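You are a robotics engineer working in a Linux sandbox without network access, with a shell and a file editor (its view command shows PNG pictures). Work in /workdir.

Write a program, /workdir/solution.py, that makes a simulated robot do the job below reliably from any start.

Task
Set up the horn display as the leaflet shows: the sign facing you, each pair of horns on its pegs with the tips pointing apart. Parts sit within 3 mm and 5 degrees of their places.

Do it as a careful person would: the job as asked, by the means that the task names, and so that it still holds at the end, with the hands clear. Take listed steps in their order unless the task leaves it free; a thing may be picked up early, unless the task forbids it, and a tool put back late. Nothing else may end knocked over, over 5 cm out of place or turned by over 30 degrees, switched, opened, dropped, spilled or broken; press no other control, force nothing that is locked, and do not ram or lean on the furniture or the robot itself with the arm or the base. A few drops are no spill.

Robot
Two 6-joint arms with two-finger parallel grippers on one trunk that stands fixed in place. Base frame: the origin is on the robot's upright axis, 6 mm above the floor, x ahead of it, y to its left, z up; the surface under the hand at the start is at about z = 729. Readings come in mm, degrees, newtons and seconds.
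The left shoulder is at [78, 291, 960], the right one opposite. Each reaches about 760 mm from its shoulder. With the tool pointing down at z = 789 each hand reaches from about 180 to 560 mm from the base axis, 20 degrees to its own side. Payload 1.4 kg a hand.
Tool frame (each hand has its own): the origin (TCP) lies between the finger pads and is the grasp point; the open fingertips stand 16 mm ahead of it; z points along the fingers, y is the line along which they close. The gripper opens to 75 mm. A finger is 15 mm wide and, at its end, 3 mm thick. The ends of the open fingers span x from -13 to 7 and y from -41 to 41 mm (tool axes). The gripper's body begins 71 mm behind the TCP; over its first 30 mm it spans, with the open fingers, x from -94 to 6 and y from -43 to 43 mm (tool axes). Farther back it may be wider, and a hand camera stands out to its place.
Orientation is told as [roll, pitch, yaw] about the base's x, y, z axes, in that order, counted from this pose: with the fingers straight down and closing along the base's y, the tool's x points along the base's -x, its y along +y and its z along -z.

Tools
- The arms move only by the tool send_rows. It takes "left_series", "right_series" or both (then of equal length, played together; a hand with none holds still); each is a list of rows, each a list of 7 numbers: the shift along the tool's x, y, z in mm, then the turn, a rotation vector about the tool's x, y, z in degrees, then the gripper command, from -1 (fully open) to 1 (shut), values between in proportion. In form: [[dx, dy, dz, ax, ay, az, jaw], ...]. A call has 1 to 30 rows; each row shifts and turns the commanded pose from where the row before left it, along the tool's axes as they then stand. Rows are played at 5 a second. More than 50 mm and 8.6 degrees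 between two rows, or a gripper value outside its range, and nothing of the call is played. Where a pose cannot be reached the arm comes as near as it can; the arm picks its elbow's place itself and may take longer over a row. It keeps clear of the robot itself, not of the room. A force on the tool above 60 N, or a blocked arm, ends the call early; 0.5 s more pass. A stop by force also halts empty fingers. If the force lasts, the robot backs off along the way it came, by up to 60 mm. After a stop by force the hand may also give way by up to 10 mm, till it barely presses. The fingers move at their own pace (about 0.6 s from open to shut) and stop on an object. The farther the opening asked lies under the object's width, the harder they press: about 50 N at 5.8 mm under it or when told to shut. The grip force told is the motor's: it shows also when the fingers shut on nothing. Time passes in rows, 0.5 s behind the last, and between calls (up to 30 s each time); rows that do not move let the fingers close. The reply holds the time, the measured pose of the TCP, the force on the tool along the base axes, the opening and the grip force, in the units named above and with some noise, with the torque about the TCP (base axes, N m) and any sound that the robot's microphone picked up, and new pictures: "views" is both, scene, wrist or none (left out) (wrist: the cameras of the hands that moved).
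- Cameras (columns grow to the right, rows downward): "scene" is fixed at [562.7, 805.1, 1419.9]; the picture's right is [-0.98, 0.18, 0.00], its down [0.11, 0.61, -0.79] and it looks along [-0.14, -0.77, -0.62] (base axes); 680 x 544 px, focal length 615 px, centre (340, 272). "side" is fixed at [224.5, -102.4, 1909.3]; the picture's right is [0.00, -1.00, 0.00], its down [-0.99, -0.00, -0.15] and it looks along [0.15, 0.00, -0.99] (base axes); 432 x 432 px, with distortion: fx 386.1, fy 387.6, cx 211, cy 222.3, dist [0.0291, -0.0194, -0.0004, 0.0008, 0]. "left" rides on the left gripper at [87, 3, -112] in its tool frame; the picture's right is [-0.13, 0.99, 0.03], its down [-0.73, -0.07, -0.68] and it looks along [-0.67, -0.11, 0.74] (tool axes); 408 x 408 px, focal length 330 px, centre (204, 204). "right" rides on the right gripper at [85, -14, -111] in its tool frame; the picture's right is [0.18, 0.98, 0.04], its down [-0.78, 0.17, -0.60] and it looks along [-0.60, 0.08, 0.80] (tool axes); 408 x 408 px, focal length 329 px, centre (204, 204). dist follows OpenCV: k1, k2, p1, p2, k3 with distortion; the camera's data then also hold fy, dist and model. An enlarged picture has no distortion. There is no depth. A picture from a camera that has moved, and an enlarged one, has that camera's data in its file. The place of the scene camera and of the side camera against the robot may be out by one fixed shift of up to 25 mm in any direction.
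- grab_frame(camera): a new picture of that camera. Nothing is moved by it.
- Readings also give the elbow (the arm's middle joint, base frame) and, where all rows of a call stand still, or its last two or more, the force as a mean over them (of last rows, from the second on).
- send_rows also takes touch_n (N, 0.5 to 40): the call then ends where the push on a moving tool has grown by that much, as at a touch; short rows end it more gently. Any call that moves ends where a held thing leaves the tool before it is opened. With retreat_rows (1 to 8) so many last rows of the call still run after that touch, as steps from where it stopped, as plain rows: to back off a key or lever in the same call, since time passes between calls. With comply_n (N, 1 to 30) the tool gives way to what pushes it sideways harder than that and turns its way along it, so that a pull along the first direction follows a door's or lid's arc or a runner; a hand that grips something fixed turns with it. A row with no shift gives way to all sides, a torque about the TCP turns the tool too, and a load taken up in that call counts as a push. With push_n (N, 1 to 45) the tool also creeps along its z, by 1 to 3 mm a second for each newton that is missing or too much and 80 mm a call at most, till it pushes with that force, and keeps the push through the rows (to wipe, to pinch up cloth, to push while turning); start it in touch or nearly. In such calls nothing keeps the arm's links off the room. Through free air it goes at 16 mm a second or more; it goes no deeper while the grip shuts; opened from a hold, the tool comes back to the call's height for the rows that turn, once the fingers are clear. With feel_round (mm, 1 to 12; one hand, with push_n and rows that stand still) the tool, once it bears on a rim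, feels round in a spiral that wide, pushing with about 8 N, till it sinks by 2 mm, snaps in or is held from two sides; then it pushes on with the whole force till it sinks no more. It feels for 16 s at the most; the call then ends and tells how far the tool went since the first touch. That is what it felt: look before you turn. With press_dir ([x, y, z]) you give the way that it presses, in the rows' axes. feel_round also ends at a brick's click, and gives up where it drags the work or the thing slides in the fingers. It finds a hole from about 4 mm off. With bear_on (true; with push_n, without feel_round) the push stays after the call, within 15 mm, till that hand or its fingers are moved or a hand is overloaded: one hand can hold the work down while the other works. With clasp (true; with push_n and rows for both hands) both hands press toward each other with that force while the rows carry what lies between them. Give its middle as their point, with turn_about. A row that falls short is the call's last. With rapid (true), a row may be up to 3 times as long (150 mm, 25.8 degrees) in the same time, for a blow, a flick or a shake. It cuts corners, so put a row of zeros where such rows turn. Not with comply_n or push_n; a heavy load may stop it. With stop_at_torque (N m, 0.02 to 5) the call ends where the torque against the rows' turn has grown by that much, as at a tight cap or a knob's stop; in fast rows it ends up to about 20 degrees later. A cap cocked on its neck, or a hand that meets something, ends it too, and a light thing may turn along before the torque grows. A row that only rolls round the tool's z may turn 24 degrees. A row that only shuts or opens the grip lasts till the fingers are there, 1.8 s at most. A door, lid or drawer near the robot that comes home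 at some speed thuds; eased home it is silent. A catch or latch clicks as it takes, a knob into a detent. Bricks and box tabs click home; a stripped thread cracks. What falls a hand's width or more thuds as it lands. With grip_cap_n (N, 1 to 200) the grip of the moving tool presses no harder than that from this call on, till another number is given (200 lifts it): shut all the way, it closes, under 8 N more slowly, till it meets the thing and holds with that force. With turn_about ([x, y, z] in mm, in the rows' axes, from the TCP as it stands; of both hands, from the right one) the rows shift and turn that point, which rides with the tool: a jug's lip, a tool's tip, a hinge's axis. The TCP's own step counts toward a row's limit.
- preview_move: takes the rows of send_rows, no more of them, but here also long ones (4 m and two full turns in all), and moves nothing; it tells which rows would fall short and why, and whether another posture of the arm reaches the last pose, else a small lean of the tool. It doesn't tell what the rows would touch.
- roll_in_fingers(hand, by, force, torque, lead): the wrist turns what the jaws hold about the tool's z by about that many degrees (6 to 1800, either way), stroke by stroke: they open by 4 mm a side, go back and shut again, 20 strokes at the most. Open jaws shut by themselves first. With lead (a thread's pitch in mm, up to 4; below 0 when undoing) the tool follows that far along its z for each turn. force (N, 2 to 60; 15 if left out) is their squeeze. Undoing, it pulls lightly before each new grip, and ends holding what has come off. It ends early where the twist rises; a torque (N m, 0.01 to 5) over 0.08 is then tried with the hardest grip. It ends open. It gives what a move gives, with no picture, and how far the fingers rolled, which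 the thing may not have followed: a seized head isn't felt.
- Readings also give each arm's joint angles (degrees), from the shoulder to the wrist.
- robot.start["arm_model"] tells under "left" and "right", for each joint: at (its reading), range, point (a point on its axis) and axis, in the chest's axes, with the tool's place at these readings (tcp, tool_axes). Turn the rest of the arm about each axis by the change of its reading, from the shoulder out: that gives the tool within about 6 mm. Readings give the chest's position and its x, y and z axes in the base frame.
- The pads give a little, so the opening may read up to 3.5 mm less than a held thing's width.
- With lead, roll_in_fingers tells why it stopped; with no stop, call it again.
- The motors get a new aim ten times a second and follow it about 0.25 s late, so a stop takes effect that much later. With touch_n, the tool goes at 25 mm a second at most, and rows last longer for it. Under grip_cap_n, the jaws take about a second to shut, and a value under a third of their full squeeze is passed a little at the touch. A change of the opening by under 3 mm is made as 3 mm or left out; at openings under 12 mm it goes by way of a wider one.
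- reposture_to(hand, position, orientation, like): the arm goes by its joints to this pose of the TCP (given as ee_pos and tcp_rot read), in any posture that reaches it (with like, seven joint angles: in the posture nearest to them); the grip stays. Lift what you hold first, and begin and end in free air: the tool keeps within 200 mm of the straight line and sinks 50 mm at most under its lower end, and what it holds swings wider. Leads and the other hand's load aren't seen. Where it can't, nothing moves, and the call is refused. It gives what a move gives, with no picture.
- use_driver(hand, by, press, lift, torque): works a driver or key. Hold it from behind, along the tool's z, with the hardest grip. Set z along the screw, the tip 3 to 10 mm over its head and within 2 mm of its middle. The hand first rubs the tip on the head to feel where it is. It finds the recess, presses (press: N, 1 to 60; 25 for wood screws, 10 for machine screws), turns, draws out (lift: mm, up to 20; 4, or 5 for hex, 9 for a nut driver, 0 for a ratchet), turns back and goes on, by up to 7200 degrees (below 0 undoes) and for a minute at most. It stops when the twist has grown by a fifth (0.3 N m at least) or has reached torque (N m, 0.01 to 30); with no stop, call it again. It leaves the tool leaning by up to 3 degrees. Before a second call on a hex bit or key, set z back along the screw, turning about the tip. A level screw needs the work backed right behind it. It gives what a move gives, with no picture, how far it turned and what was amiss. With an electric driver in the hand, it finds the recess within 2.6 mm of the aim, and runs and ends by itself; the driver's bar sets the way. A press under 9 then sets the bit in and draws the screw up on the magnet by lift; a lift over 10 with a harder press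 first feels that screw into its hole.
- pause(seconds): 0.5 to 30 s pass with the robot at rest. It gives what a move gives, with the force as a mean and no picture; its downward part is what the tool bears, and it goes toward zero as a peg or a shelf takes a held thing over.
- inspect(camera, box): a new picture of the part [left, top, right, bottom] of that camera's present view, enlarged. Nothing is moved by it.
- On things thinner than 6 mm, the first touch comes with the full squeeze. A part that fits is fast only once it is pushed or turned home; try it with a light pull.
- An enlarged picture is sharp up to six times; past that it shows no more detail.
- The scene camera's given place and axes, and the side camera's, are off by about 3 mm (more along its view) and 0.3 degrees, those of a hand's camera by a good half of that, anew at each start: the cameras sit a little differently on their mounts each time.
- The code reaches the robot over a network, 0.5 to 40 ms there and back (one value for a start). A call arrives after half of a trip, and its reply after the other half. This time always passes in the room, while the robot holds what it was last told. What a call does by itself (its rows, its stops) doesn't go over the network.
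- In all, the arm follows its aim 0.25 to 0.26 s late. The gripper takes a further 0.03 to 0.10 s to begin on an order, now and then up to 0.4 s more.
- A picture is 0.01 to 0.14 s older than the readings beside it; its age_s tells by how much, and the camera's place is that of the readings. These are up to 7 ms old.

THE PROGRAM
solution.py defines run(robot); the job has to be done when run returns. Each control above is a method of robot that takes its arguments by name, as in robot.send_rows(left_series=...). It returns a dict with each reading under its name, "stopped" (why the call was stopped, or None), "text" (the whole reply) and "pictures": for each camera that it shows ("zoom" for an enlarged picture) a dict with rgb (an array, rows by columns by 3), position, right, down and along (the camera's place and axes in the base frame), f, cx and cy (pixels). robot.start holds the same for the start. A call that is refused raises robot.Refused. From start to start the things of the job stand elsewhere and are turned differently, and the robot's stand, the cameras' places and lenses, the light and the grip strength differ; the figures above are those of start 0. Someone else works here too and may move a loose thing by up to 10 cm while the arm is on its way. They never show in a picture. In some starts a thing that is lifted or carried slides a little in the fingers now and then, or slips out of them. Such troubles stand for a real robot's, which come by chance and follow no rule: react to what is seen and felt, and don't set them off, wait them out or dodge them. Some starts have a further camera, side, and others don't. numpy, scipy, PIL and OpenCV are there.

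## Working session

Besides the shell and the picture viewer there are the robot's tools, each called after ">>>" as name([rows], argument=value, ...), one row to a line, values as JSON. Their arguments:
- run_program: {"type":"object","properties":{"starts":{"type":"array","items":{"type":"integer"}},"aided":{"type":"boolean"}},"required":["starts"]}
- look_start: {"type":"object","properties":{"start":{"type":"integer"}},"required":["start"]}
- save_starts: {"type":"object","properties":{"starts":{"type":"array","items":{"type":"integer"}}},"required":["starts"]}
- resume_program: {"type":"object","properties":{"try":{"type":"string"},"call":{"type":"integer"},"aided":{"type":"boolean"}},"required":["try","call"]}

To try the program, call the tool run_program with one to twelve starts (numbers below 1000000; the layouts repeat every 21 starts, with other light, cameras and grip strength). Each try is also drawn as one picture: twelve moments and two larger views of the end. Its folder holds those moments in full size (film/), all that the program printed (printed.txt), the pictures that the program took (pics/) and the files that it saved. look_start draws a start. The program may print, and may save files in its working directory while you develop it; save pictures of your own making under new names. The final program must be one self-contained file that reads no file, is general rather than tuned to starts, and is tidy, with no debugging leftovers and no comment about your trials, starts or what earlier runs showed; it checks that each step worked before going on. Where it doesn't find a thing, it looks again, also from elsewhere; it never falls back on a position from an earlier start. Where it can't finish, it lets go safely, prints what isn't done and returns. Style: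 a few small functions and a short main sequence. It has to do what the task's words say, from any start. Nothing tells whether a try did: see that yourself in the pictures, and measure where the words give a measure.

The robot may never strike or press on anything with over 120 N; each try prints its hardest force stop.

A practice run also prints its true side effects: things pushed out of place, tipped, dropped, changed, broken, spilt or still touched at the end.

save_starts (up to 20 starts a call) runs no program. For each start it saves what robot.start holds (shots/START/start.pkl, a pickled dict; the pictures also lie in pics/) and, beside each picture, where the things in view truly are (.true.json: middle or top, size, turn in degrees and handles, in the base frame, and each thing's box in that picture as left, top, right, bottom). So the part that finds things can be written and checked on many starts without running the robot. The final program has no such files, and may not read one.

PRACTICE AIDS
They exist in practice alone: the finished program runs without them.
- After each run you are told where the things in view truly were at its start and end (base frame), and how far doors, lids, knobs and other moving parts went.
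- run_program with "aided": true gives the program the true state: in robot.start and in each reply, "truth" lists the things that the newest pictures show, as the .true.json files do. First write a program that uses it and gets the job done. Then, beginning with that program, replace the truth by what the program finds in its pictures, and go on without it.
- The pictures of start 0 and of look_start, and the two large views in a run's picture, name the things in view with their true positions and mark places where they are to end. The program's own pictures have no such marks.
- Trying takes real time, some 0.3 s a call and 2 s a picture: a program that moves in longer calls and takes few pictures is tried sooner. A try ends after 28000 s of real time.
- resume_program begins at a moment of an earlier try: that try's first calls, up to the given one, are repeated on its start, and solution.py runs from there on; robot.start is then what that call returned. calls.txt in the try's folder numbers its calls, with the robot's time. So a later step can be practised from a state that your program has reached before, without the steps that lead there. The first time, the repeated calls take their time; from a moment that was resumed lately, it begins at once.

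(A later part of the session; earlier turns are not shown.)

```bash
cd /workdir; cat src/survey.py src/cell.py
```

```text
# ---------------------------------------------------------------- finding the parts
KIT = {"shelf": 2, "sign": 1, "side": 2, "horn": 12}
# The shares of a part's edges that the pictures show where it surely is, and where it likely is.
SURE, LIKELY = 0.64, {"shelf": 0.52, "sign": 0.52, "side": 0.4, "horn": 0.62}
HORN_BALANCE = np.array([2.0, 0, 19.0])


def resting(shape, turns, gap=0.0):
    """Poses with these turns in which the shape's middle is over the origin and its lowest point at gap."""
    T = pose(R=turns)
    return pose(-apply(T, [shape.middle])[:, 0] * [1, 1, 0] + np.outer(gap - apply(T, shape.corners)[..., 2].min(1), Z)) @ T


def lying(horn):
    """How a horn's shape lies with its weight over the origin, rolled by each eighth of a turn."""
    rolls = [resting(horn, rot(np.outer(range(60, 125), Y)) @ rot(Z * roll)) for roll in range(0, 360, 45)]
    stable = np.array([poses[apply(poses, [HORN_BALANCE])[:, 0, 2].argmin()] for poses in rolls])
    return pose(-apply(stable, [HORN_BALANCE])[:, 0] * [1, 1, 0]) @ stable


def stances_of(kind, shape):
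    """The ways in which a part may stand or lie: for each, its poses and how far it may differ from them."""
    upright, level, tipped = np.eye(3)[None], (2, 2, 2, 0.2, 0.2, 2), (2, 2, 4, 5, 5, 12)
    if kind == "horn":
        return [(spun(np.eye(4), range(0, 360, 15)), (1.5, 1.5, 1.5, 0.2, 0.2, 6)), (spun(lying(shape), range(0, 360, 15)), tipped)]
    return [(spun(resting(shape, upright, 8.0 * (kind == "shelf")), np.linspace(0, 360 if kind == "side" else 180, 60, False)), level)]


def nearest_views(cell, views, thing, most=6):
    """The views that show the thing best."""
    points = carried(thing.world, thing.shape.balls)[::3, :3]
    merits = [view.sees(points, cell.others(thing)).mean() * min(view.f / norm(view.eye - thing.middle), 1.3) for view in views]
    return [views[i] for i in np.argsort(merits)[::-1][:most] if merits[i] > 0.1]


def agreement(views, thing, scene):
    """The share of the thing's edges that the views show, each allowed to err a little."""
    marks = np.zeros((len(views), 2))
    for mark, view in zip(marks, views):
        seen = Frame(thing.world, thing.shape)
        mark[:] = fit([view], [seen], {seen: loose(1, 0.3)}, [other for other in scene if other is not thing], 4)[0]
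    return marks.prod(1).sum() / (marks[:, 1].sum() + 15)


def fit_in_views(cell, views, thing, sigma, scene):
    """Fit the thing to the views that show it best; returns the share of its edges met in them."""
    views = nearest_views(cell, views, thing)
    fit(views, [thing], {thing: sigma}, scene, 12, 1.0)
    return agreement(views, thing, scene)


def upright(thing):
    return thing.world[2, 2] > 0.9


def overlaps(thing, others):
    return clearance(carried(thing.world, thing.shape.balls), others) < -2.5


def candidates(cell, views, kind, tiles, wanted, variants=1):
    """Parts of a kind that the views show apart from the known things, the surest first, with their marks."""
    shape, found, chosen = cell.shape(kind), [], []
    for stances, sigma in stances_of(kind, shape):
        sure = [thing for mark, thing in chosen if mark > SURE]
        if len(sure) >= wanted:
            break
        most = 5 * (wanted - len(sure)) + 5
        for T in search(views, shape, stances, cell.grounded(tiles), cell.things + sure, 5, most, variants):
            thing = Frame(T, shape, kind=kind)
            if not overlaps(thing, sure):
                found.append((fit_in_views(cell, views, thing, sigma, cell.things + sure), thing))
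                sure += [thing] * int(found[-1][0] > SURE and variants == 1)
        chosen = []
        for mark, thing in sorted(found, key=lambda pair: -pair[0]):
            if not overlaps(thing, cell.things + [other for _, other in chosen]):
                chosen.append((mark, thing))
    return chosen


def find_leaflet(cell, views):
    """The leaflet, which leans back behind the base."""
    shape, foot = leaflet_shape(), cell.base.T @ pose((145, 0, -26))
    stances = spun(pose(R=foot[:3, :3] @ rot(-60 * Y)), range(-24, 25, 2))
    guesses = search(views, shape, stances, tiling(foot, (-70, 110), (-200, 200), 5), spread=7, most=3)
    return Frame(best_fit(views, shape, guesses, (4, 4, 2, 1, 1, 1), cell.things)[0], shape, kind="leaflet")


def stand_under(thing, level):
    """Room for the low holders or battens on which a board is delivered."""
    height, margin = {"shelf": (4, (0, 0)), "sign": (12, (9, -40)), "side": (14, (-22, 8))}[thing.kind]
    x, y = (span(0, size) for size in np.ptp(thing.shape.corners, axis=0)[:2] + 2 * np.array(margin))
    return Frame(thing.T, Shape([box(x, y, level - thing.T[2, 3] + np.array([0, height]))]))


def sweep(cell, earlier=()):
    """Sightings of the whole bench, each half by its own hand."""
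    sightings = []
    for arm, side in zip(cell.arms[::-1], (-1, 1)):
        for x, y in ((-140, 120), (50, 170), (90, 310), (-130, 300), (-100, 440), (100, 450)):
            points = apply(cell.base.T, (x, side * y, 1) + box((-60, 0, 60), (-70, 0, 70), [0]))
            for _ in range(2):
                if face(cell, arm, points, 360, [s.view for s in [*earlier, *sightings[-1:]]]):
                    sightings.append(Sighting(cell, arm))
        rest(cell, arm)
    return sightings


def stretch_out(cell):
    """Sightings of the base with each arm at full stretch, where it errs otherwise than when bent."""
    sightings, points = [], apply(cell.base.T, box((-90, 0, 90), (-200, -100, 0, 100, 200), [1]))
    for arm in cell.arms:
        for _ in range(4):
            if face(cell, arm, points, 360, [s.view for s in sightings], stretched=True):
                sightings.append(Sighting(cell, arm))
        rest(cell, arm)
    return sightings


def close_views(cell, points, distance, count=2, facing=Z, margin=0.0):
    """Enlarged views of the points from several sides, by the nearer hand or else by the other."""
    nearer, views = cell.nearer_arm(points.mean(0)), []
    for arm in (nearer, cell.other(nearer)):
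        rest(cell, cell.other(arm))
        while len(views) < count and face(cell, arm, points, distance, views, facing):
            views.append(cell.view(arm, np.vstack([points, points.mean(0) + margin * SPHERE])))
        if views:
            break
    return views


def examine(cell, kind, point, reach):
    """The likeliest part of a kind within reach of a point, and its mark, from a close look.

    A horn may have come to rest at any slant, so doubtful ones are tried in other attitudes.
    """
    extent = reach + cell.shape(kind).radius
    views = close_views(cell, point + box((-extent, 0, extent), (-extent, 0, extent), [0]), 130 + 1.6 * extent, 3)
    found = candidates(cell, views, kind, tiling(pose(point), (-reach, reach), (-reach, reach), 3), 1, 4)[:4] if views else []
    for i in list(range(len(found))) * 12 * (kind == "horn"):
        if max(mark for mark, _ in found) < 0.72:
            change = pose(HORN_BALANCE) @ step(cell.random.normal(0, (3, 3, 3, 10, 10, 60))) @ pose(-HORN_BALANCE)
            horn = Frame(found[i][1].T @ change, cell.shape(kind), kind=kind)
            mark = fit_in_views(cell, views, horn, (4, 4, 4, 9, 9, 20), cell.things)
            if mark > found[i][0] + 0.02 and not overlaps(horn, cell.things + [cell.mat]):
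                found[i] = mark, horn
    mark, thing = max(found, key=lambda pair: pair[0], default=(0.0, None))
    if thing and kind == "horn":
        thing.colour, = name_colours(horn_tint(cell, views, thing), list(COLOURS))
    return mark, thing


def find_parts(cell, sightings, kind):
    """Add the parts of a kind to the known things, doubtful ones after a closer look; tells whether all were found."""
    tiles = tiling(cell.base.T, (-240, 260), (-550, 550), 4) if kind == "horn" else tiling(cell.base.T, (-240, 130), (-400, 400), 6)
    missing = KIT[kind] - sum(thing.kind == kind for thing in cell.things)
    for leniency in (0, 0.03, 0.06):
        for mark, thing in candidates(cell, [s.view for s in sightings], kind, tiles, missing)[:missing + 3]:
            log('cand', kind, mark, thing.middle)
            if mark < LIKELY[kind] + 0.03 or kind == "horn" and (mark < SURE or not upright(thing)):
                mark, thing = examine(cell, kind, thing.middle, 20)
                log('  examined', mark)
            if mark > LIKELY[kind] - leniency:
                cell.things.append(thing)
                missing -= 1
            if not missing:
                return True
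        sightings += sweep(cell, sightings)
    print(f"Not found: {missing} of the {kind} parts.")
    return False


def find_again(cell, kind):
    """Forget the loose parts of a kind, and search the whole bench for them."""
    cell.things = [thing for thing in cell.things if thing.kind != kind or thing in cell.mounted]
    sightings = sweep(cell)
    find_parts(cell, sightings, kind)
    colour_horns(cell, [s.view for s in sightings])


def look_for(cell, thing, reach):
    """Find a loose thing anew near where it was, or else forget it."""
    cell.things.remove(thing)
    for distance in sorted({reach, 110}):
        mark, found = examine(cell, thing.kind, cell.grounded(thing.middle), distance)
        log('look_for', distance, mark, found and offset(thing.T, found.T), thing.colour, found and found.colour)
        if mark > LIKELY[thing.kind] and found.colour == thing.colour:
            thing.T = found.T
            cell.things.append(thing)
            return


def follow_base(cell):
    """If the base has been pushed, let all that stands on its mat go along."""
    base = cell.base
    views = [cell.view(source, base.middle + 220 * SPHERE) for source in [*cell.cameras, *cell.arms]]
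    views = nearest_views(cell, views, base)
    T, share = best_fit(views, base.shape, [apparent_base(cell, view) for view in views], (4, 4, 2, 0.3, 0.3, 2), cell.things[1:])
    log('follow_base', share, T is not None and offset(base.T, T), agreement(views, base, cell.things))
    if share > 0.45 and agreement(views, Frame(T, base.shape), cell.things[1:]) > agreement(views, base, cell.things) + 0.15:
        move = pose([*T[:2, 3], base.T[2, 3]], rot(Z * heading(T))) @ inv(base.T)
        for thing in cell.things + cell.unknown:
            if cell.grounded(thing.middle)[2] > cell.mat.world[2, 3] - 1:
                thing.T = move @ thing.T


def turn_lettering(cell, views, sign):
    """Turn the sign's frame so that the face with the lettering looks along its -x."""
    lettered = []
    for side in (-1, 1):
        points = apply(sign.T, box([side * SIGN_THICK], np.linspace(-100, 100, 60), np.linspace(28, 50, 8)) * cell.scale)
        contrasts = []
        for view in views:
            seen = points[view.sees(points, cell.things, sign)]
            if len(seen) > 150 and side * unit(view.eye - sign.middle) @ sign.T[:3, 0] > 0.25:
                dark, light = np.percentile(view.sample(view.project(seen))[:, 0], (30, 93)) + 10
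                contrasts.append(light / dark)
        lettered.append(np.median(contrasts or [1.5]))
    if lettered[1] > lettered[0]:
        sign.T = sign.T @ turn(Z * 180)


COLOURS = {"black": (0.22, 0.22, 0.23), "red": (0.65, 0.2, 0.2), "gold": (0.95, 0.72, 0.25),
           "green": (0.3, 0.55, 0.3), "white": (0.95, 0.95, 0.93), "blue": (0.25, 0.38, 0.75)}


def tint(cell, views, thing, points, grey_points):
    """The colour at the points against that at some neutral points, as logarithms."""
    found = []
    for view in views:
        groups = [group[view.sees(group, cell.others(thing))] for group in (points, grey_points)]
        if min(map(len, groups)) > 2:
            own, grey = (np.log(np.median(view.sample(view.project(group)), 0) + 6.0) for group in groups)
            found.append(own - grey)
    return np.median(found or [np.zeros(3)], 0)


def name_colours(tints, names):
    """Names for the tints, with each of the names used once at most."""
    misses = (np.reshape(tints, (-1, 1, 3)) - np.log([COLOURS[name] for name in names]).reshape(-1, 3)) @ CONTRAST
    return [names[j] for j in optimize.linear_sum_assignment(norm(misses) ** 2)[1]]


def horn_tint(cell, views, horn):
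    around = cell.grounded(np.vstack([circle(horn.middle, radius, 40)[:, :3] for radius in (50, 70, 90)]))
    around[:, 2] = np.minimum(around[:, 2], cell.mat.world[2, 3]) + 1
    return tint(cell, nearest_views(cell, views, horn), horn, apply(horn.T, horn.shape.rings[5:20, :3]), around)


def colour_horns(cell, views):
    """Share out among the loose horns the colours that are not mounted yet."""
    horns = [thing for thing in cell.things if thing.kind == "horn" and thing not in cell.mounted]
    names = collections.Counter(2 * list(COLOURS)) - collections.Counter(thing.colour for thing in cell.mounted)
    for horn, colour in zip(horns, name_colours([horn_tint(cell, views, horn) for horn in horns], list(names.elements()))):
        horn.colour = colour


def read_leaflet(cell, views, leaflet):
    """The colours of the six pairs in the leaflet's plan: front row first, left before right."""
    plan = Frame(leaflet.T @ pose(PLAN_AT + Z), plan_shape())
    views = views + close_views(cell, plan.middle + 1.4 * (plan.corners - plan.middle) + 5 * Z, 280, 2, plan.T[:3, 2])
    views = nearest_views(cell, views, plan)
    if fit_in_views(cell, views, plan, loose(3, 1), cell.others(leaflet)) < 0.45:
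        raise Trouble("the leaflet's plan could not be read")
    paper = apply(plan.T, box([49], np.linspace(-60, 60, 30), [0]))
    pairs = [box(span(x, 8), [y + d for y in pair for d in (-4, 4)], [0]) * PLAN_SCALE for x in ROW_X for pair in (PEG_Y[:2], PEG_Y[2:])]
    return name_colours([tint(cell, views, leaflet, apply(plan.T, points), paper) for points in pairs], list(COLOURS))


def note_bare_spots(cell, views):
    """Remember the spots on the bench that some view shows to be plain and bare."""
    spots = cell.grounded(apply(cell.base.T, box(range(-215, 100, 15), range(-480, 481, 15), [0])))
    patches = spots[:, None] + np.vstack([circle(Z, radius, 20)[:, :3] for radius in (8, 16, 24)])
    bare = np.zeros(len(spots), bool)
    for view in views:
        near = np.flatnonzero(~bare & view.sees(spots + Z, cell.things))
        shades = np.log(view.sample(view.project(patches[near])) + 10.0) @ CONTRAST
        bare[near] = (np.ptp(shades, axis=1) < (0.3, 0.12, 0.16)).all(1) if len(near) else False
    level = np.ptp(cell.grounded(patches)[..., 2], axis=1) == 0
    cell.bare_spots = np.unique(np.vstack([cell.bare_spots, spots[bare & level]]), axis=0)


def furnish(cell):
    """Add the mat, the bench and the bounds of the work round the base."""
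    bounds = [box((-900, 900), y, (-300, 900)) for y in ((-900, -630), (700, 900))]
    bench = box((-900, 600), (-700, 700), (-300, -(MAT_DEPTH + MAT_THICK) * cell.scale))
    cell.mat = Frame(pose(np.array([-58, 0, -MAT_DEPTH]) * cell.scale), mat_shape().scaled(cell.scale), cell.base)
    cell.fixtures += [Frame(np.eye(4), Shape(bounds + [bench]), cell.base), cell.mat]


def survey(cell):
    """Calibrate, find every part and read the leaflet; returns the colours of the six pairs."""
    sightings = calibrate(cell)
    furnish(cell)
    sightings += sweep(cell) + stretch_out(cell)
    for kind in ("shelf", "sign", "side"):
        if not find_parts(cell, sightings, kind):
            raise Trouble("the kit seems to be incomplete")
    refine(cell, sightings)
    refine(cell, sightings)
    views = [s.view for s in sightings]
    fit(views, [cell.mat], {cell.mat: (6, 6, 0.3, 0, 0, 0.5)}, cell.things)
    leaflet = find_leaflet(cell, views)
    cell.things.append(leaflet)
    cell.unknown = [Frame(cell.base.T, Shape([box((-260, 600), (-700, 700), (-90, 55))]))]
    find_parts(cell, sightings, "horn")
    cell.unknown = [stand_under(thing, cell.mat.world[2, 3]) for thing in cell.things if thing.kind in ("shelf", "sign", "side")]
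    for name in list(cell.cameras):
        calibrate_fixed_camera(cell, name)
    for sign in (thing for thing in cell.things if thing.kind == "sign"):
        turn_lettering(cell, views, sign)
    colour_horns(cell, [s.view for s in sightings])
    note_bare_spots(cell, views)
    for arm in cell.arms:
        arm.rest_toward(cell.base.middle)
    return read_leaflet(cell, views, leaflet)

# ---------------------------------------------------------------- the workplace
class Cell:
    """The robot and all that is known about its surroundings."""

    def __init__(self, robot):
        self.robot, self.random = robot, np.random.default_rng(1)
        self.arms = [Arm(robot, hand) for hand in SHOULDER]
        self.cameras = {name: camera_pose(picture) for name, picture in robot.start["pictures"].items()
                        if name not in SHOULDER}
        stand = Shape([box((-300, 171), (-445, 445), (770, 870)), box((-300, 122), (-400, 400), (0, 912)),
                       box((-160, 45), (-70, 70), (0, 2000))])
        self.fixtures = [Frame(np.eye(4), stand)]
        self.unknown = [Frame(np.eye(4), Shape([box((0, 1200), (-1200, 1200), (0, 925)),
                                                box((640, 1200), (-1200, 1200), (0, 1010))]))]
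        self.things, self.mounted, self.base, self.mat, self.scale = [], [], None, None, 1.0
        self.bare_spots, self.mishaps, self.last_grips, self.nudges = np.zeros((0, 3)), [], {}, 0

    def other(self, arm):
        return self.arms[arm is self.arms[0]]

    def nearer_arm(self, point):
        return min(self.arms, key=lambda arm: norm(point - SHOULDER[arm.hand]))

    def shape(self, kind):
        return kit_shape(kind, round(self.scale, 4))

    def grounded(self, points):
        """The points let down onto the bench, the mat, the base or a mounted shelf."""
        spots = points.reshape(-1, 3) * [1, 1, 0] + (self.mat.world[2, 3] - MAT_THICK * self.scale) * Z
        for top in [self.mat] + [thing for thing in self.mounted if thing.kind in ("base", "shelf")]:
            spots[top.shape.distance(apply(inv(top.world), spots) * [1, 1, 0] - Z) < 0, 2] = top.world[2, 3]
        return spots.reshape(points.shape)

    def others(self, thing):
        return [other for other in self.things if other is not thing]

    def obstacles(self, thing=None):
        return self.others(thing) + self.fixtures + self.unknown

    def blank_view(self, source):
        """What an arm's camera, or a fixed one of this name, would now have before it."""
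        fixed = source in self.cameras
        camera = Frame(self.cameras[source]) if fixed else Frame(source.mount, parent=source.tool)
        return View(self.robot.start["pictures"][source if fixed else source.hand], camera,
                    [part for arm in self.arms for part in arm.parts() if arm is not source or part.shape is not CAMERA_BODY])

    def view(self, source, points=None):
        """A new picture, enlarged round the points if there are any."""
        fixed, window = source in self.cameras, self.blank_view(source).window(points)
        picture = self.robot.inspect(camera=source if fixed else source.hand, box=window)["pictures"]["zoom"]
        if not fixed:
            source.sense(camera_pose(picture) @ inv(source.told_mount))
        blank = self.blank_view(source)
        return View(picture, blank.camera, blank.screens)


class Router:
    """Finds a way between two postures that keeps the arm and its load clear of everything."""

    LEVERS = np.array([9, 9, 7, 5, 4, 4])

    def __init__(self, cell, arm, goal):
        self.arm, self.random, self.ends, self.daring = arm, cell.random, np.array([arm.posture, goal]), 0.0
        self.obstacles = cell.obstacles(arm.held) + cell.other(arm).parts()
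        self.end_balls = arm.balls(self.ends, arm.opening, arm.held)
        self.end_gaps = arm.gaps(self.ends, self.end_balls, self.obstacles)
        if self.end_gaps[1].min() < -6:
            raise Trouble("there is no room for the arm")

    def leg(self, a, b):
        """Closely spaced postures from a to b, their gaps, and how many in a row are wide enough."""
        postures = np.linspace(a, b, int(norm((b - a) * self.LEVERS) / 14) + 3)
        balls = self.arm.balls(postures, self.arm.opening, self.arm.held)
        gaps = self.arm.gaps(postures, balls, self.obstacles)
        floor = np.minimum(self.end_gaps - 1 - 4 * self.daring ** 2, 1 - 2 * self.daring)[:, None]
        needed = np.minimum((floor + (0.08 - 0.06 * self.daring) * norm(balls - self.end_balls[:, None])).min(0), 18)
        return postures, gaps.min(1), np.append((gaps >= needed).all(1), False).argmin()

    def is_free(self, a, b):
        postures, _, free = self.leg(a, b)
        return free == len(postures)

    def branch(self, path):
        """The path with one more free leg, mostly upward and toward the shoulder."""
        T = true_frames(self.arm.hand, path[-1], self.arm.flaws)[-1] @ self.arm.bias
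        ways = [Z, Z, -T[:3, 2], unit(SHOULDER[self.arm.hand] - T[:3, 3])]
        shift = unit(self.random.random(4) ** 2 @ ways + self.random.normal(0, 0.15, 3)) * self.random.uniform(30, 200)
        q, room = self.arm.reach(pose(shift) @ T)
        if room < 2 or self.random.random() < 0.25:
            q = path[-1] + self.random.random(6) * (self.arm.rest - path[-1]) + self.random.normal(0, 10, 6)
        postures, _, free = self.leg(path[-1], np.clip(q, LOW + 2, HIGH - 2))
        return path + [postures[free - 1]] if free > 2 else path

    def find(self):
        """Grow ways from both ends till they meet; the margins narrow if that takes long."""
        trees = [[[end]] for end in self.ends]
        for attempt in range(900):
            tree, facing, self.daring = trees[attempt % 2], trees[1 - attempt % 2], np.clip(attempt / 500 - 0.6, 0, 1)
            if attempt:
                tree.append(self.branch(tree[int(len(tree) * self.random.random() ** 2)]))
            nearest = min(facing, key=lambda path: norm((path[-1] - tree[-1][-1]) * self.LEVERS))
            for path in (nearest, facing[-1]):
                if self.is_free(tree[-1][-1], path[-1]):
                    return self.shortened((tree[-1] + path[::-1])[::-1 if attempt % 2 else 1])
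        raise Trouble("no free way was found for the arm")

    def shortened(self, stops):
        legs, at = [], 0
        while at < len(stops) - 1:
            to = next(i for i in range(len(stops) - 1, at, -1) if i == at + 1 or self.is_free(stops[at], stops[i]))
            legs.append(self.leg(stops[at], stops[to])[:2])
            at = to
        return map(np.concatenate, zip(*legs))


def travel(cell, arm, goal, short=0):
    """Take the arm to a posture, or so many steps short of it, slowly where it is near things."""
    if abs(goal - arm.posture).max() > 0.7:
        postures, gaps = Router(cell, arm, goal).find()
        paces, end = np.clip(1.6 * ndimage.minimum_filter1d(gaps, 5), 14, 46), len(postures) - short
        if end > 1:
            arm.follow(postures[:end], paces[:end])


def rest(cell, arm, *coming):
    """Take the arm to its resting posture, swung outward if the other arm is in the way or is coming there."""
    other, swings = cell.other(arm), np.sign(SHOULDER[arm.hand][1]) * np.arange(0, 91, 15)
    postures = arm.rest + np.outer(swings, np.eye(6)[0])
    balls = other.balls(np.array([other.posture, *coming]), other.opening, other.held)
    travel(cell, arm, max(postures, key=lambda q: clearance(balls, arm.parts(q), 15).min()))
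    if not arm.held and arm.jaw < FULL_OPEN:
        arm.set_jaw(FULL_OPEN)


def rest_both(cell):
    for arm in sorted(cell.arms, key=lambda arm: -norm(arm.posture - arm.rest)):
        with contextlib.suppress(Trouble):
            rest(cell, arm)


def advance(cell, arm, T, short=0):
    """Take the tool to a pose; the other arm, unless it holds something, first makes room."""
    goal, other = arm.reach(T)[0], cell.other(arm)
    if not other.held:
        rest(cell, other, goal)
    travel(cell, arm, goal, short)


def face(cell, arm, points, distance, earlier=(), facing=Z, stretched=False):
    """Turn the arm's camera on the points, otherwise than in earlier views; tells whether it could."""
    centre, count, random = points.mean(0), 16000 if stretched else 4000, cell.random
    R = rot(random.uniform(-70, 70, (count, 3)) * [1, 1, 0]) @ rot(np.outer(random.uniform(0, 360, count), Z)) @ DOWN
    farther = 1 + 0.8 * random.random(count) ** 2
    aims = apply(arm.mount, np.outer(distance * farther, unit([0, -0.2, 1])))
    T = pose(centre, R) @ pose(-aims)
    postures, room = arm.reach(T)
    cameras = T @ arm.mount
    sights, novelty = unit(cameras[:, :3, 3] - centre), np.full(count, 2.0)
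    for view in earlier:
        novelty = np.minimum(novelty, np.minimum(2 * norm(sights - unit(view.eye - centre)), 1)
                             + np.minimum(norm(cameras[:, :3, 0] - view.camera.world[:3, 0]), 1))
    merit = 0.5 * novelty + np.minimum(sights @ facing, 0.8) - 0.6 * farther - norm(postures - arm.posture) / 900
    fine = (room > 1) & (postures[:, 2] < LOW[2] + 10) if stretched else room > 6
    order = np.flatnonzero(fine)[np.argsort(-merit[fine])][:400]
    obstacles = cell.obstacles(arm.held) + cell.other(arm).parts()
    if len(order):
        balls = arm.balls(postures[order], arm.opening, arm.held)
        room = clearance(balls, cell.other(arm).parts(), 80) - 50 * bool(cell.other(arm).held)
        order = order[np.minimum(room, arm.gaps(postures[order], balls, obstacles).min(1)) > 22][:30]
    view = cell.blank_view(arm)
    for i in order:
        tool = Frame(T[i], arm.tool.shape)
        view.camera.parent, view.screens = tool, [tool] + obstacles[-5:]
        merit[i] += view.sees(points, cell.things).mean()
    if len(order):
        travel(cell, arm, postures[order[merit[order].argmax()]])
    return len(order) > 0
```

```bash
cd /workdir; cat src/plan.py; cat t32.py looks.py dr.py sub.py lg.sh
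```

```text
# ---------------------------------------------------------------- choosing grips
# A grip: the tool's pose on the part, how the open hand stands aside from that pose,
# how the part is tilted when it is put down, the width held, and a cost.
GRIP = np.dtype([*((name, float, (4, 4)) for name in ("pose", "aside", "tilt")), ("width", float), ("cost", float)])
SPARE = {"side": 26, "sign": 24, "shelf": 10, "horn": 11}
HOVER = {"side": (0, 0, 32), "sign": (0, 0, 46), "shelf": (-10, 0, 30), "horn": (0, 0, 26)}
MOUTH = {"side": -TENON_DEPTH, "sign": 0.0, "shelf": -SHELF_THICK, "horn": 0.0}
LEANS = {"shelf": {0: 0, 2: 0.5, 4: 1.1, 6: 2, 8: 3.7, 10: 6.7}, "sign": {2: 0, 5: 0.5, 8: 1.3, 10: 2.5, 12: 4.5, 14: 7, 16: 11}}
STAND_OFF, SIGN_ENTRY = 50.0, 22.0
Move = collections.namedtuple("Move", "cost how arm grip target next_grip", defaults=[None] * 5)
NO_MOVE = Move(np.inf)


def cheapest(moves):
    return min([NO_MOVE, *moves], key=lambda move: move.cost)


def dearer(move, extra):
    return move._replace(cost=move.cost + extra)


def grip_list(poses, widths, costs):
    return np.rec.fromarrays([poses, *[np.broadcast_to(np.eye(4), np.shape(poses))] * 2, widths, costs], GRIP)


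def joined(lists):
    return np.concatenate(lists).view(np.recarray)


def grips_at(spots, turns, pitches, depth):
    """Grips on spots (x, y, z, width, cost) so far ahead of the tool's origin, pitched about the jaws' line."""
    spots, R = np.array(spots, float), (turns[:, None] @ rot(np.outer(pitches, Y)) @ DOWN).reshape(-1, 3, 3)
    T = pose(spots[:, None, :3], R) @ pose(-depth * Z)
    return grip_list(T.reshape(-1, 4, 4), *np.repeat(spots[:, 3:], len(R), 0).T)


def horn_grips(cell, height, fan, depth):
    """Grips all round a horn at some height, square to its bend."""
    (centre, lower), (radius, _) = horn_line(np.array([height, height - 7]) / HORN_HEIGHT)
    bend = rot(np.degrees(np.arctan2(centre[0] - lower[0], 7)) * Y)
    spot = (*centre * cell.scale, 2 * radius * cell.scale, (height / 20) ** 2 + ((depth - 7) / 4) ** 2)
    grips, rings = grips_at([spot], bend @ rot(np.outer(range(6, 360, 12), Z)), range(-fan, fan + 1, 6), depth), cell.shape("horn").rings
    x, _, z = apply(inv(grips.pose), rings[:, :3]).T
    covered = (z < 16) & (z - 20 < x) & (x < FINGER_FRONT)
    grips.width = np.maximum(grips.width, 2 * (rings[:, 3:4] * covered).max(0))
    return grips[grips.width < spot[3] + 4.5]


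@functools.lru_cache(maxsize=None)
def all_grips(cell, arm, kind, pinches=False):
    """The grips that fit a kind of part, cheaper where they hold it better; pinches are with the fingertips."""
    k, fan = np.array([cell.scale] * 4 + [1]), range(-114, 115, 6)
    along_x, along_y, along_z = rot([90 * Z, -90 * Z]), rot([0 * Z, 180 * Z]), rot([90 * X, -90 * X])
    if kind == "side":
        faces = [(x, 0, z, SIDE_THICK, (x / 45) ** 2) for x, z in (
            (-40, 18), (-15, 20), (0, 40), (0, 62), (20, 40), (20, 62), (45, 30), (45, 60), (52, 85), (52, 108))]
        sets = [grips_at(faces * k, along_y, fan, 4),
                grips_at([(NOTCH_X, 0, z, 27, 2.5) for z in (96, 112)] * k, along_x, fan, 12)]
    elif kind == "sign":
        faces = [(0, y, z, SIGN_THICK, (y / 70) ** 2 + 0.3 * (z > 60)) for y in range(-132, 133, 12) for z in (30, 46, 56, 63)]
        sets = [grips_at(faces * k, along_x, fan, 4)]
    elif kind == "shelf":
        edges = [(0, y, z, SHELF_WIDTH, (y / 50) ** 2) for y in range(-105, 106, 15) for z in (-4, -2)]
        faces = [(-17, y, -SHELF_THICK / 2, SHELF_THICK, (y / 70) ** 2 + 0.5) for y in range(-80, 81, 20)]
        front = grips_at(faces * k, along_z, range(-140, -39, 10), 4)
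        sets = [front, grip_list(turn(180 * Z) @ front.pose, front.width, front.cost)]
        for lean in (0, -4, 4):
            sets.append(grips_at(edges * k, along_x, range(-60, 61, 5 if lean == 0 else 15), 9))
            sets[-1].aside = pose(9 * Z, rot(lean * sets[-1].pose[:, 1, :3])) @ pose(-9 * Z)
            sets[-1].cost += abs(lean) / 8
    else:
        sets = [horn_grips(cell, height, 120, 7) for height in (12, 17, 24, 31)]
        sets += [horn_grips(cell, height, 156, depth) for height in (8, 18, 29, 42) for depth in (11, 14, 17) if pinches]
    grips, part = joined(sets), [Frame(np.eye(4), cell.shape(kind))]
    for level, gap in ((-15, 1), (-62, 6)):
        grips = grips[clearance(carried(grips.pose, arm.opened(grips.width)[:, arm.hand_balls[:, 2] < level]), part) > gap]
    return grips


def leaning(kind, grips, sense):
    """Each grip with the board leaning by each of the small angles at which it still goes home."""
    (angles, costs), pivot = np.tile(np.transpose(list(LEANS[kind].items())), len(grips)), MOUTH[kind] * Z
    grips = np.repeat(grips, len(LEANS[kind]))
    if len(grips):
        grips.tilt = pose(pivot, rot(np.outer(sense * angles, Y))) @ pose(-pivot)
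        grips.cost += costs
    return grips


def standable(arm, grips):
    """The grips with which a horn can be stood up, at worst tipped so little that it rights itself."""
    if not len(grips):
        return grips
    tips, grips = np.arange(0, 22, 3), grips.copy()
    axes = unit(np.cross(grips.pose[:, :3, 2], -Z))
    tipped = pose(np.multiply.outer(HORN_GIRTH[0] * np.sin(np.radians(tips)), Z)[:, None],
                  rot(np.multiply.outer(tips, axes).reshape(-1, 3)).reshape(len(tips), -1, 3, 3))
    balls = arm.opened(grips.width)
    gaps = np.array([(apply(T @ grips.pose, balls[..., :3])[..., 2] - balls[..., 3]).min(-1) for T in tipped])
    choice = ((tips[:, None] / 10) ** 2 + 6 * np.exp(-gaps / 2)).argmin(0), np.arange(len(grips))
    grips.tilt, grips.cost = tipped[choice], grips.cost + (tips[choice[0]] / 10) ** 2
    return grips[gaps[choice] > 1]


def rate(cell, arm, thing, poses, grips, stations=5):
    """The cost of having the thing in each grip at each pose.

    It is high where joints or fingers have little room, and where a step has failed before.
    The arm has to reach so many stations: hovering, halfway down, there, and twice backed off.
    """
    T, lift = poses[:, None] @ (grips.tilt @ grips.pose), HOVER[thing.kind][2] * Z
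    body = arm.hand_balls[arm.hand_balls[:, 3] > 15]
    floors = np.minimum(cell.grounded(poses[:, :3, 3])[:, 2:], cell.mat.world[2, 3])
    above = (T[..., 2, :3] @ body[:, :3].T + T[..., 2, 3:] - body[:, 3]).min(-1) > floors - 1
    room = np.zeros(above.shape)
    room[above] = arm.reach(pose(lift) @ T[above])[1]
    costs, at = np.where(room > 1, grips.cost + 12 / np.maximum(room, 1), np.inf), np.nonzero(room > 1)
    if stations > 1 and len(at[0]):
        shut, opened = T[at], T[at] @ grips.aside[at[1]]
        postures, rooms = arm.reach(np.array([pose(lift) @ shut, pose(lift / 2) @ shut]
                                             + [opened @ pose(-back * STAND_OFF * Z) for back in (0, 0.4, 1)]))
        room = rooms[:stations].min(0)
        obstacles = cell.obstacles(thing) + cell.other(arm).parts(cell.other(arm).rest)
        gaps = np.where(room > 1, 12.0, -9)
        for station in (2, 0, 1, 3, 4):
            live = gaps > -1
            if live.any():
                balls = arm.balls(postures[station, live], grips.width[at[1][live]] + SPARE[thing.kind] * (station > 1))
                gaps[live] = np.minimum(gaps[live], arm.gaps(postures[station, live], balls, obstacles, 12).min(1))
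        cramped = 12 / np.maximum(room, 1) + 6 * np.exp(-np.maximum(gaps, -1) / 2) + (rooms.min(0) < 1)
        tried = sum(np.exp(-(((T[at] - mishap) * [2, 2, 2, 0.01]) ** 2).sum((1, 2))) for mishap in cell.mishaps)
        costs[at] = np.where(gaps > -1, grips.cost[at[1]] + cramped + tried, np.inf)
    return costs


def usable(cell, arm, thing, T, grips, stations=5):
    """The grips that work on the thing at a pose, with the cost of that added."""
    grips = grips.copy()
    if len(grips):
        grips.cost = rate(cell, arm, thing, T[None], grips, stations)[0]
    return grips[np.isfinite(grips.cost)]


def ways_to_take(cell, arm, thing):
    """The grips that work on a loose thing. Beside a lying horn, the lower finger opens less than the upper."""
    grips = joined([all_grips(cell, arm, thing.kind, not upright(thing)), *cell.last_grips.get(thing, [])])
    if thing.kind == "horn" and not upright(thing):
        slopes = (thing.T @ grips.pose)[:, 2, 1]
        grips.aside = pose(np.outer(np.clip(1.6 * slopes, -0.85, 0.85) * SPARE["horn"] / 2, Y))
    return usable(cell, arm, thing, thing.T, grips)


def mounting(cell, arm, thing, T, grips):
    """The grips with which the thing can be put in its place."""
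    if thing.kind == "sign":
        grips, T = usable(cell, arm, thing, T @ turn(-SIGN_ENTRY * Y), grips, 3), pose(-8 * Z) @ T
    if thing.kind in LEANS:
        return usable(cell, arm, thing, T, leaning(thing.kind, grips, -np.sign(T[0, 0])), 3)
    return usable(cell, arm, thing, T, grips)


def some(cell, grips, count=50):
    """A varied choice among the cheaper grips."""
    return grips[np.argsort(grips.cost - 0.8 * cell.random.gumbel(size=len(grips)))[:count]]


def crowding(gaps):
    return np.where(gaps > 12, 600 / (gaps ** 2 + 1), np.inf)


def plan_hand_over(cell, thing, giver, first, taker, second):
    """The cheapest way to pass the thing from hand to hand in the air."""
    first, second, random, best = some(cell, first), some(cell, second), cell.random, NO_MOVE
    if not (len(first) and len(second)):
        return best
    spare, backs = SPARE[thing.kind], pose(np.outer((0, -STAND_OFF), Z))[:, None]
    hands = carried(second.pose @ backs, taker.opened(second.width + spare))
    pairs = np.array([crowding(clearance(hands, giver.hand_parts(grip.pose, grip.width + spare), 60).min(0)) for grip in first])
    R = rot(random.normal(0, 35, (900, 3))) @ rot(np.outer(random.uniform(0, 360, 900), Z))
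    poses = pose(random.uniform((280, -150, 950), (560, 150, 1150), (900, 3)), R) @ pose(-thing.shape.middle)
    poses = poses[clearance(carried(poses, thing.shape.balls), cell.obstacles(thing)) > 25]
    sides = (giver, first), (taker, second)
    hopes = [(giving[:, None] + pairs + taking).min() for giving, taking in zip(
        *(rate(cell, arm, thing, poses, grips, 1) for arm, grips in sides))]
    poses = poses[np.argsort(hopes)[:20]]
    for T, giving, taking in zip(poses, *(rate(cell, arm, thing, poses, grips) for arm, grips in sides)):
        balls = taker.balls(taker.reach(T @ second.pose @ backs)[0], second.width + spare)
        hopes = giving + (pairs + taking).min(1)
        for i in np.argsort(hopes)[:5]:
            if hopes[i] < best.cost:
                parts = giver.parts(giver.reach(T @ first.pose[i])[0], first.width[i] + spare)
                costs = giving[i] + taking + crowding(clearance(balls, parts, 60).min(0))
                best = cheapest([best, Move(costs.min(), "hand over", giver, first[i], T, second[costs.argmin()])])
    return best


def plan_board_regrip(cell, thing, entries, exits):
    """Pass the board to the other hand: for good, or else to get it back in a better grip."""
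    exits = [(arm, grip_list(grips.pose, grips.width, grips.cost)) for arm, grips in exits]
    best = cheapest(plan_hand_over(cell, thing, *entry, *exit) for entry in entries for exit in exits if entry[0] is not exit[0])
    for (arm, first), (last, second), _ in itertools.product(entries, exits, range(4)):
        if arm is last and len(first) and len(second) and best.cost > 8 + second.cost.min():
            helper = cell.other(arm)
            back = plan_hand_over(cell, thing, helper, all_grips(cell, helper, thing.kind), arm, second)
            if back.arm:
                between_grip = grip_list([back.grip.pose], [back.grip.width], [back.cost])
                best = cheapest([best, plan_hand_over(cell, thing, arm, first, helper, between_grip)])
    return best


def plan_set_down(cell, thing, giver, first, taker, second, stances):
    """The cheapest way to set the thing down in one of the stances and take it anew."""
    spots = cell.bare_spots[clearance(np.insert(cell.bare_spots + 15 * Z, 3, 0, 1)[:, None], cell.others(thing), 50) > 42]
    if not (len(spots) and len(first) and len(second)):
        return NO_MOVE
    first, second = some(cell, first), some(cell, second)
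    sides = (giver, first), (taker, grip_list(second.pose, second.width, second.cost))
    poses = pose(cell.random.choice(spots, 500)) @ cell.random.choice(spun(stances, range(0, 360, 10)), 500)
    poses = poses[clearance(carried(poses, thing.shape.balls), cell.others(thing) + cell.unknown) > 12]
    poses = poses[np.argsort(sum(rate(cell, arm, thing, poses, grips, 1).min(1) for arm, grips in sides))[:24]]
    return cheapest(Move(giving.min() + taking.min(), "set down", giver, first[giving.argmin()], T)
                    for T, giving, taking in zip(poses, *(rate(cell, arm, thing, poses, grips) for arm, grips in sides)))


def plan_horn_regrip(cell, horn, entries, exits):
    """Stand the horn where it can be taken to its peg; else anywhere; else lay it where it can be stood up."""
    best, entries = NO_MOVE, [(arm, grips) for arm, grips in entries if len(grips)]
    upright = [(arm, standable(arm, some(cell, all_grips(cell, arm, "horn"), 600))) for arm in cell.arms]
    anyhow = [option for option, (_, grips) in zip(upright, exits) if len(grips)]
    for extra, options in ((0, exits), (7, anyhow)):
        for (giver, first), option in itertools.product(entries, options):
            if best.cost > extra + first.cost.min() + 3:
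                move = plan_set_down(cell, horn, giver, standable(giver, first), *option, np.eye(4))
                best = cheapest([best, dearer(move, extra)])
    options = [(9, *option) for option in upright] + [(18, arm, all_grips(cell, arm, "horn")) for arm in cell.arms]
    for (extra, taker, second), (giver, first) in itertools.product(options, entries):
        if best.cost > extra + first.cost.min() + 5:
            second = second[second.pose[:, 2, 2] > -0.75]
            move = plan_set_down(cell, horn, giver, first, taker, second, pose(4 * Z) @ lying(horn.shape))
            best = cheapest([best, dearer(move, extra)])
    return best


def plan_nudge(cell, sign, goal):
    """How to push the sign, which stands in the notches but off to one side, with the back of a finger on its end."""
    side, moves = np.copysign(1, offset(goal, sign.T)[1]), []
    turns = spun(turn(np.outer((15, 30, 45), -side * X))[:, None] @ turn(np.outer((0, 180), Z)), (-40, -20, 0, 20, 40))
    spots = [(0, side * LENGTH / 2 * cell.scale, z, 0, z / 60) for z in (30, 42, 54)]
    grips = grips_at(spots, turns[:, :3, :3], range(-90, 91, 15), 8)
    outward = side * grips.pose[:, 1, :3]
    grips.pose = grips.pose @ pose(np.outer(np.sign(outward[:, 1]) * SPARE["sign"] / 2, Y))
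    grips.aside, grips.cost = pose(14 * outward), grips.cost + 3 * (1 - abs(outward[:, 1]))
    for arm in cell.arms:
        upper = arm.opened(SPARE["sign"])[arm.hand_balls[:, 2] < -15]
        free = usable(cell, arm, sign, sign.T, grips[clearance(carried(sign.T @ grips.pose, upper), [sign]) > 1])
        moves += [Move(grip.cost, "nudge", arm, grip, goal) for grip in free]
    return cheapest(moves)


def plan(cell, thing, goal):
    """The next move that brings a thing, loose or in a hand, toward its goal."""
    holders = [arm for arm in cell.arms if arm.held is thing]
    if holders:
        entries = [(arm, grip_list([inv(thing.T)], [arm.opening], [0])) for arm in holders]
    elif thing.kind == "sign" and (abs(offset(goal[0], thing.T)) < (4, 20, 14, 4, 4, 4)).all():
        return plan_nudge(cell, thing, goal[0])
    else:
        entries = [(arm, ways_to_take(cell, arm, thing)) for arm in cell.arms]
    best = cheapest(Move(grips.cost.min(), "mount", arm, grips[grips.cost.argmin()], T)
                    for arm, first in entries for T in goal for grips in [mounting(cell, arm, thing, T, first)] if len(grips))
    best = dearer(best, sum(3 * arm.doubts ** 2 + 12 * (arm.opening < 19) for arm in holders if thing.kind == "horn"))
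    if best.cost < 5 + 3 * len(holders):
        return best
    exits = [(arm, joined([mounting(cell, arm, thing, T, all_grips(cell, arm, thing.kind)) for T in goal])) for arm in cell.arms]
    regrip = plan_horn_regrip if thing.kind == "horn" else plan_board_regrip
    return cheapest([best, dearer(regrip(cell, thing, entries, exits), 1)])
# t32.py RUN n.. : redo the close looks, draw the best fit
from looks import *
np.set_printoptions(precision=1,suppress=True,linewidth=160)
rows=[]
for run in sys.argv[1].split(','):
  for n,line,cell,views,point,tr in looks(run,[int(a) for a in sys.argv[2:]]):
    reach=110 if 'look_for 110' in line else 20;t0=time.time()
    cell.things=[t for t in cell.things if t.kind!='horn' or t in cell.mounted or agreement(views,t,cell.things)>.6 and norm(t.middle-point)>45]
    dev.close_views=lambda *a:views
    m,t=dev.examine(cell,'horn',point,reach)
    print(run[4:],line[:27],'|',round(m,2),t and (t.middle,round(float(t.T[2,2]),2),t.colour),'%.0fs'%(time.time()-t0))
    if t: rows.append(np.hstack([cv2.resize(draw(v,[t],cell.things,g=.7),(340,340),interpolation=cv2.INTER_AREA) for v in (views*2)[:3]]))
if rows: cv2.imwrite('tmp/m.png',np.vstack(rows[:4]))
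# looks(run): the close looks (examine calls) of a try, rebuilt from its record
from cases import *
import re,dev,pickle as _pk
exec('def load_state'+open('/workdir/devwrap.py').read().split('def load_state')[1].split('def ft')[0])
dev.log=dev.show=lambda *a:0
def looks(run,only=None):
    L={int(l[1:l.index(']')]):l.strip() for l in open(f'/workdir/runs/{run}/log.txt') if 'look_for' in l or 'examined' in l}
    S=sorted(int(re.findall(r'state(\d+)',f)[0]) for f in glob.glob(f'/workdir/runs/{run}/state*.pkl'))
    it=calls(run);last=next(it);pics=[];tr=last.get('truth')
    class Rb: start=last
    n=0
    for name,k,r in it:
        if isinstance(r,str): continue
        n+=1
        if 'time_s' in r and 'left_ee_pos' in r: last=r
        tr=r.get('truth') or tr
        if name=='inspect': pics=pics[-2:]+[(k['camera'],r['pictures']['zoom'],last)]
        if n in L and (not only or n in only) and S:
            s=max([s for s in S if s<=n] or S[:1]);cell,d=load_state(Rb,f'/workdir/runs/{run}/state{s}.pkl');views=[]
            for cam,p,rd_ in pics:
                if cam not in SHOULDER: continue
                for a in cell.arms: a.read(rd_)
                a=cell.arms[cam=='right'];p=dict(p,rgb=cv2.imdecode(p['rgb'],1));a.sense(camera_pose(p)@inv(a.told_mount));b=cell.blank_view(a);views.append(View(p,b.camera,b.screens))
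            if len(views)<2: continue
            D=np.array([unit(v.rays(v.size/2)) for v in views]);A=np.eye(3)-D[:,:,None]*D[:,None];point=np.linalg.solve(A.sum(0),np.einsum('ijk,ik->j',A,[v.eye for v in views]))
            yield n,L[n],cell,views,cell.grounded(point),tr
import re,glob,sys
for f in sorted(glob.glob(f'runs/{sys.argv[1]}*/log.txt')):
    L=open(f).read().split('\n')
    for i,l in enumerate(L):
        if ' == ' in l: mv=l
        if '] grip ' in l: g=l
        if re.search(sys.argv[2],l):
            nx=next((x for x in L[i:i+12] if 'look_for' in x),'')
            print(re.sub(r'\s+',' ',' '.join([f.split('start')[1][:-8],l.split()[0],' '.join(re.findall(r'row \d+',l)),mv.split('==')[1],'|',' '.join(g.split()[:4]),'|',nx[nx.find('look_for')+12:]])).replace('[ ','[').replace('. ',' ').replace(' ]',']')[:200])
def sub(f,a,b):
    s=open(f'/workdir/src/{f}.py').read();assert s.count(a)==1,(f,s.count(a),a[:60]);open(f'/workdir/src/{f}.py','w').write(s.replace(a,b))
def subdef(f,name,new):
    """replace a top-level def"""
    import re
    s=open(f'/workdir/src/{f}.py').read();m=re.search(r'^def %s\(.*?(?=\n\n\n|\Z)'%name,s,re.S|re.M);assert m,name
    open(f'/workdir/src/{f}.py','w').write((s[:m.start()]+new.strip('\n')+s[m.end():] if new else s[:m.start()]+s[m.end()+3:]).rstrip('\n')+'\n')
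# lg.sh RUN FROM TO [exclude-regex]
awk -v a=$2 -v b=$3 '{n=substr($1,2)+0} n>=a&&n<=b' runs/$1/log.txt | grep -v -E "${4:-NOTHING}" | sed -E 's/\.0\b//g; s/\. /  /g; s/\.\]/]/g; s/, /,/g; s/\[ +/[/g; s/ +/ /g; s/\b0\././g' | cut -c1-150
```

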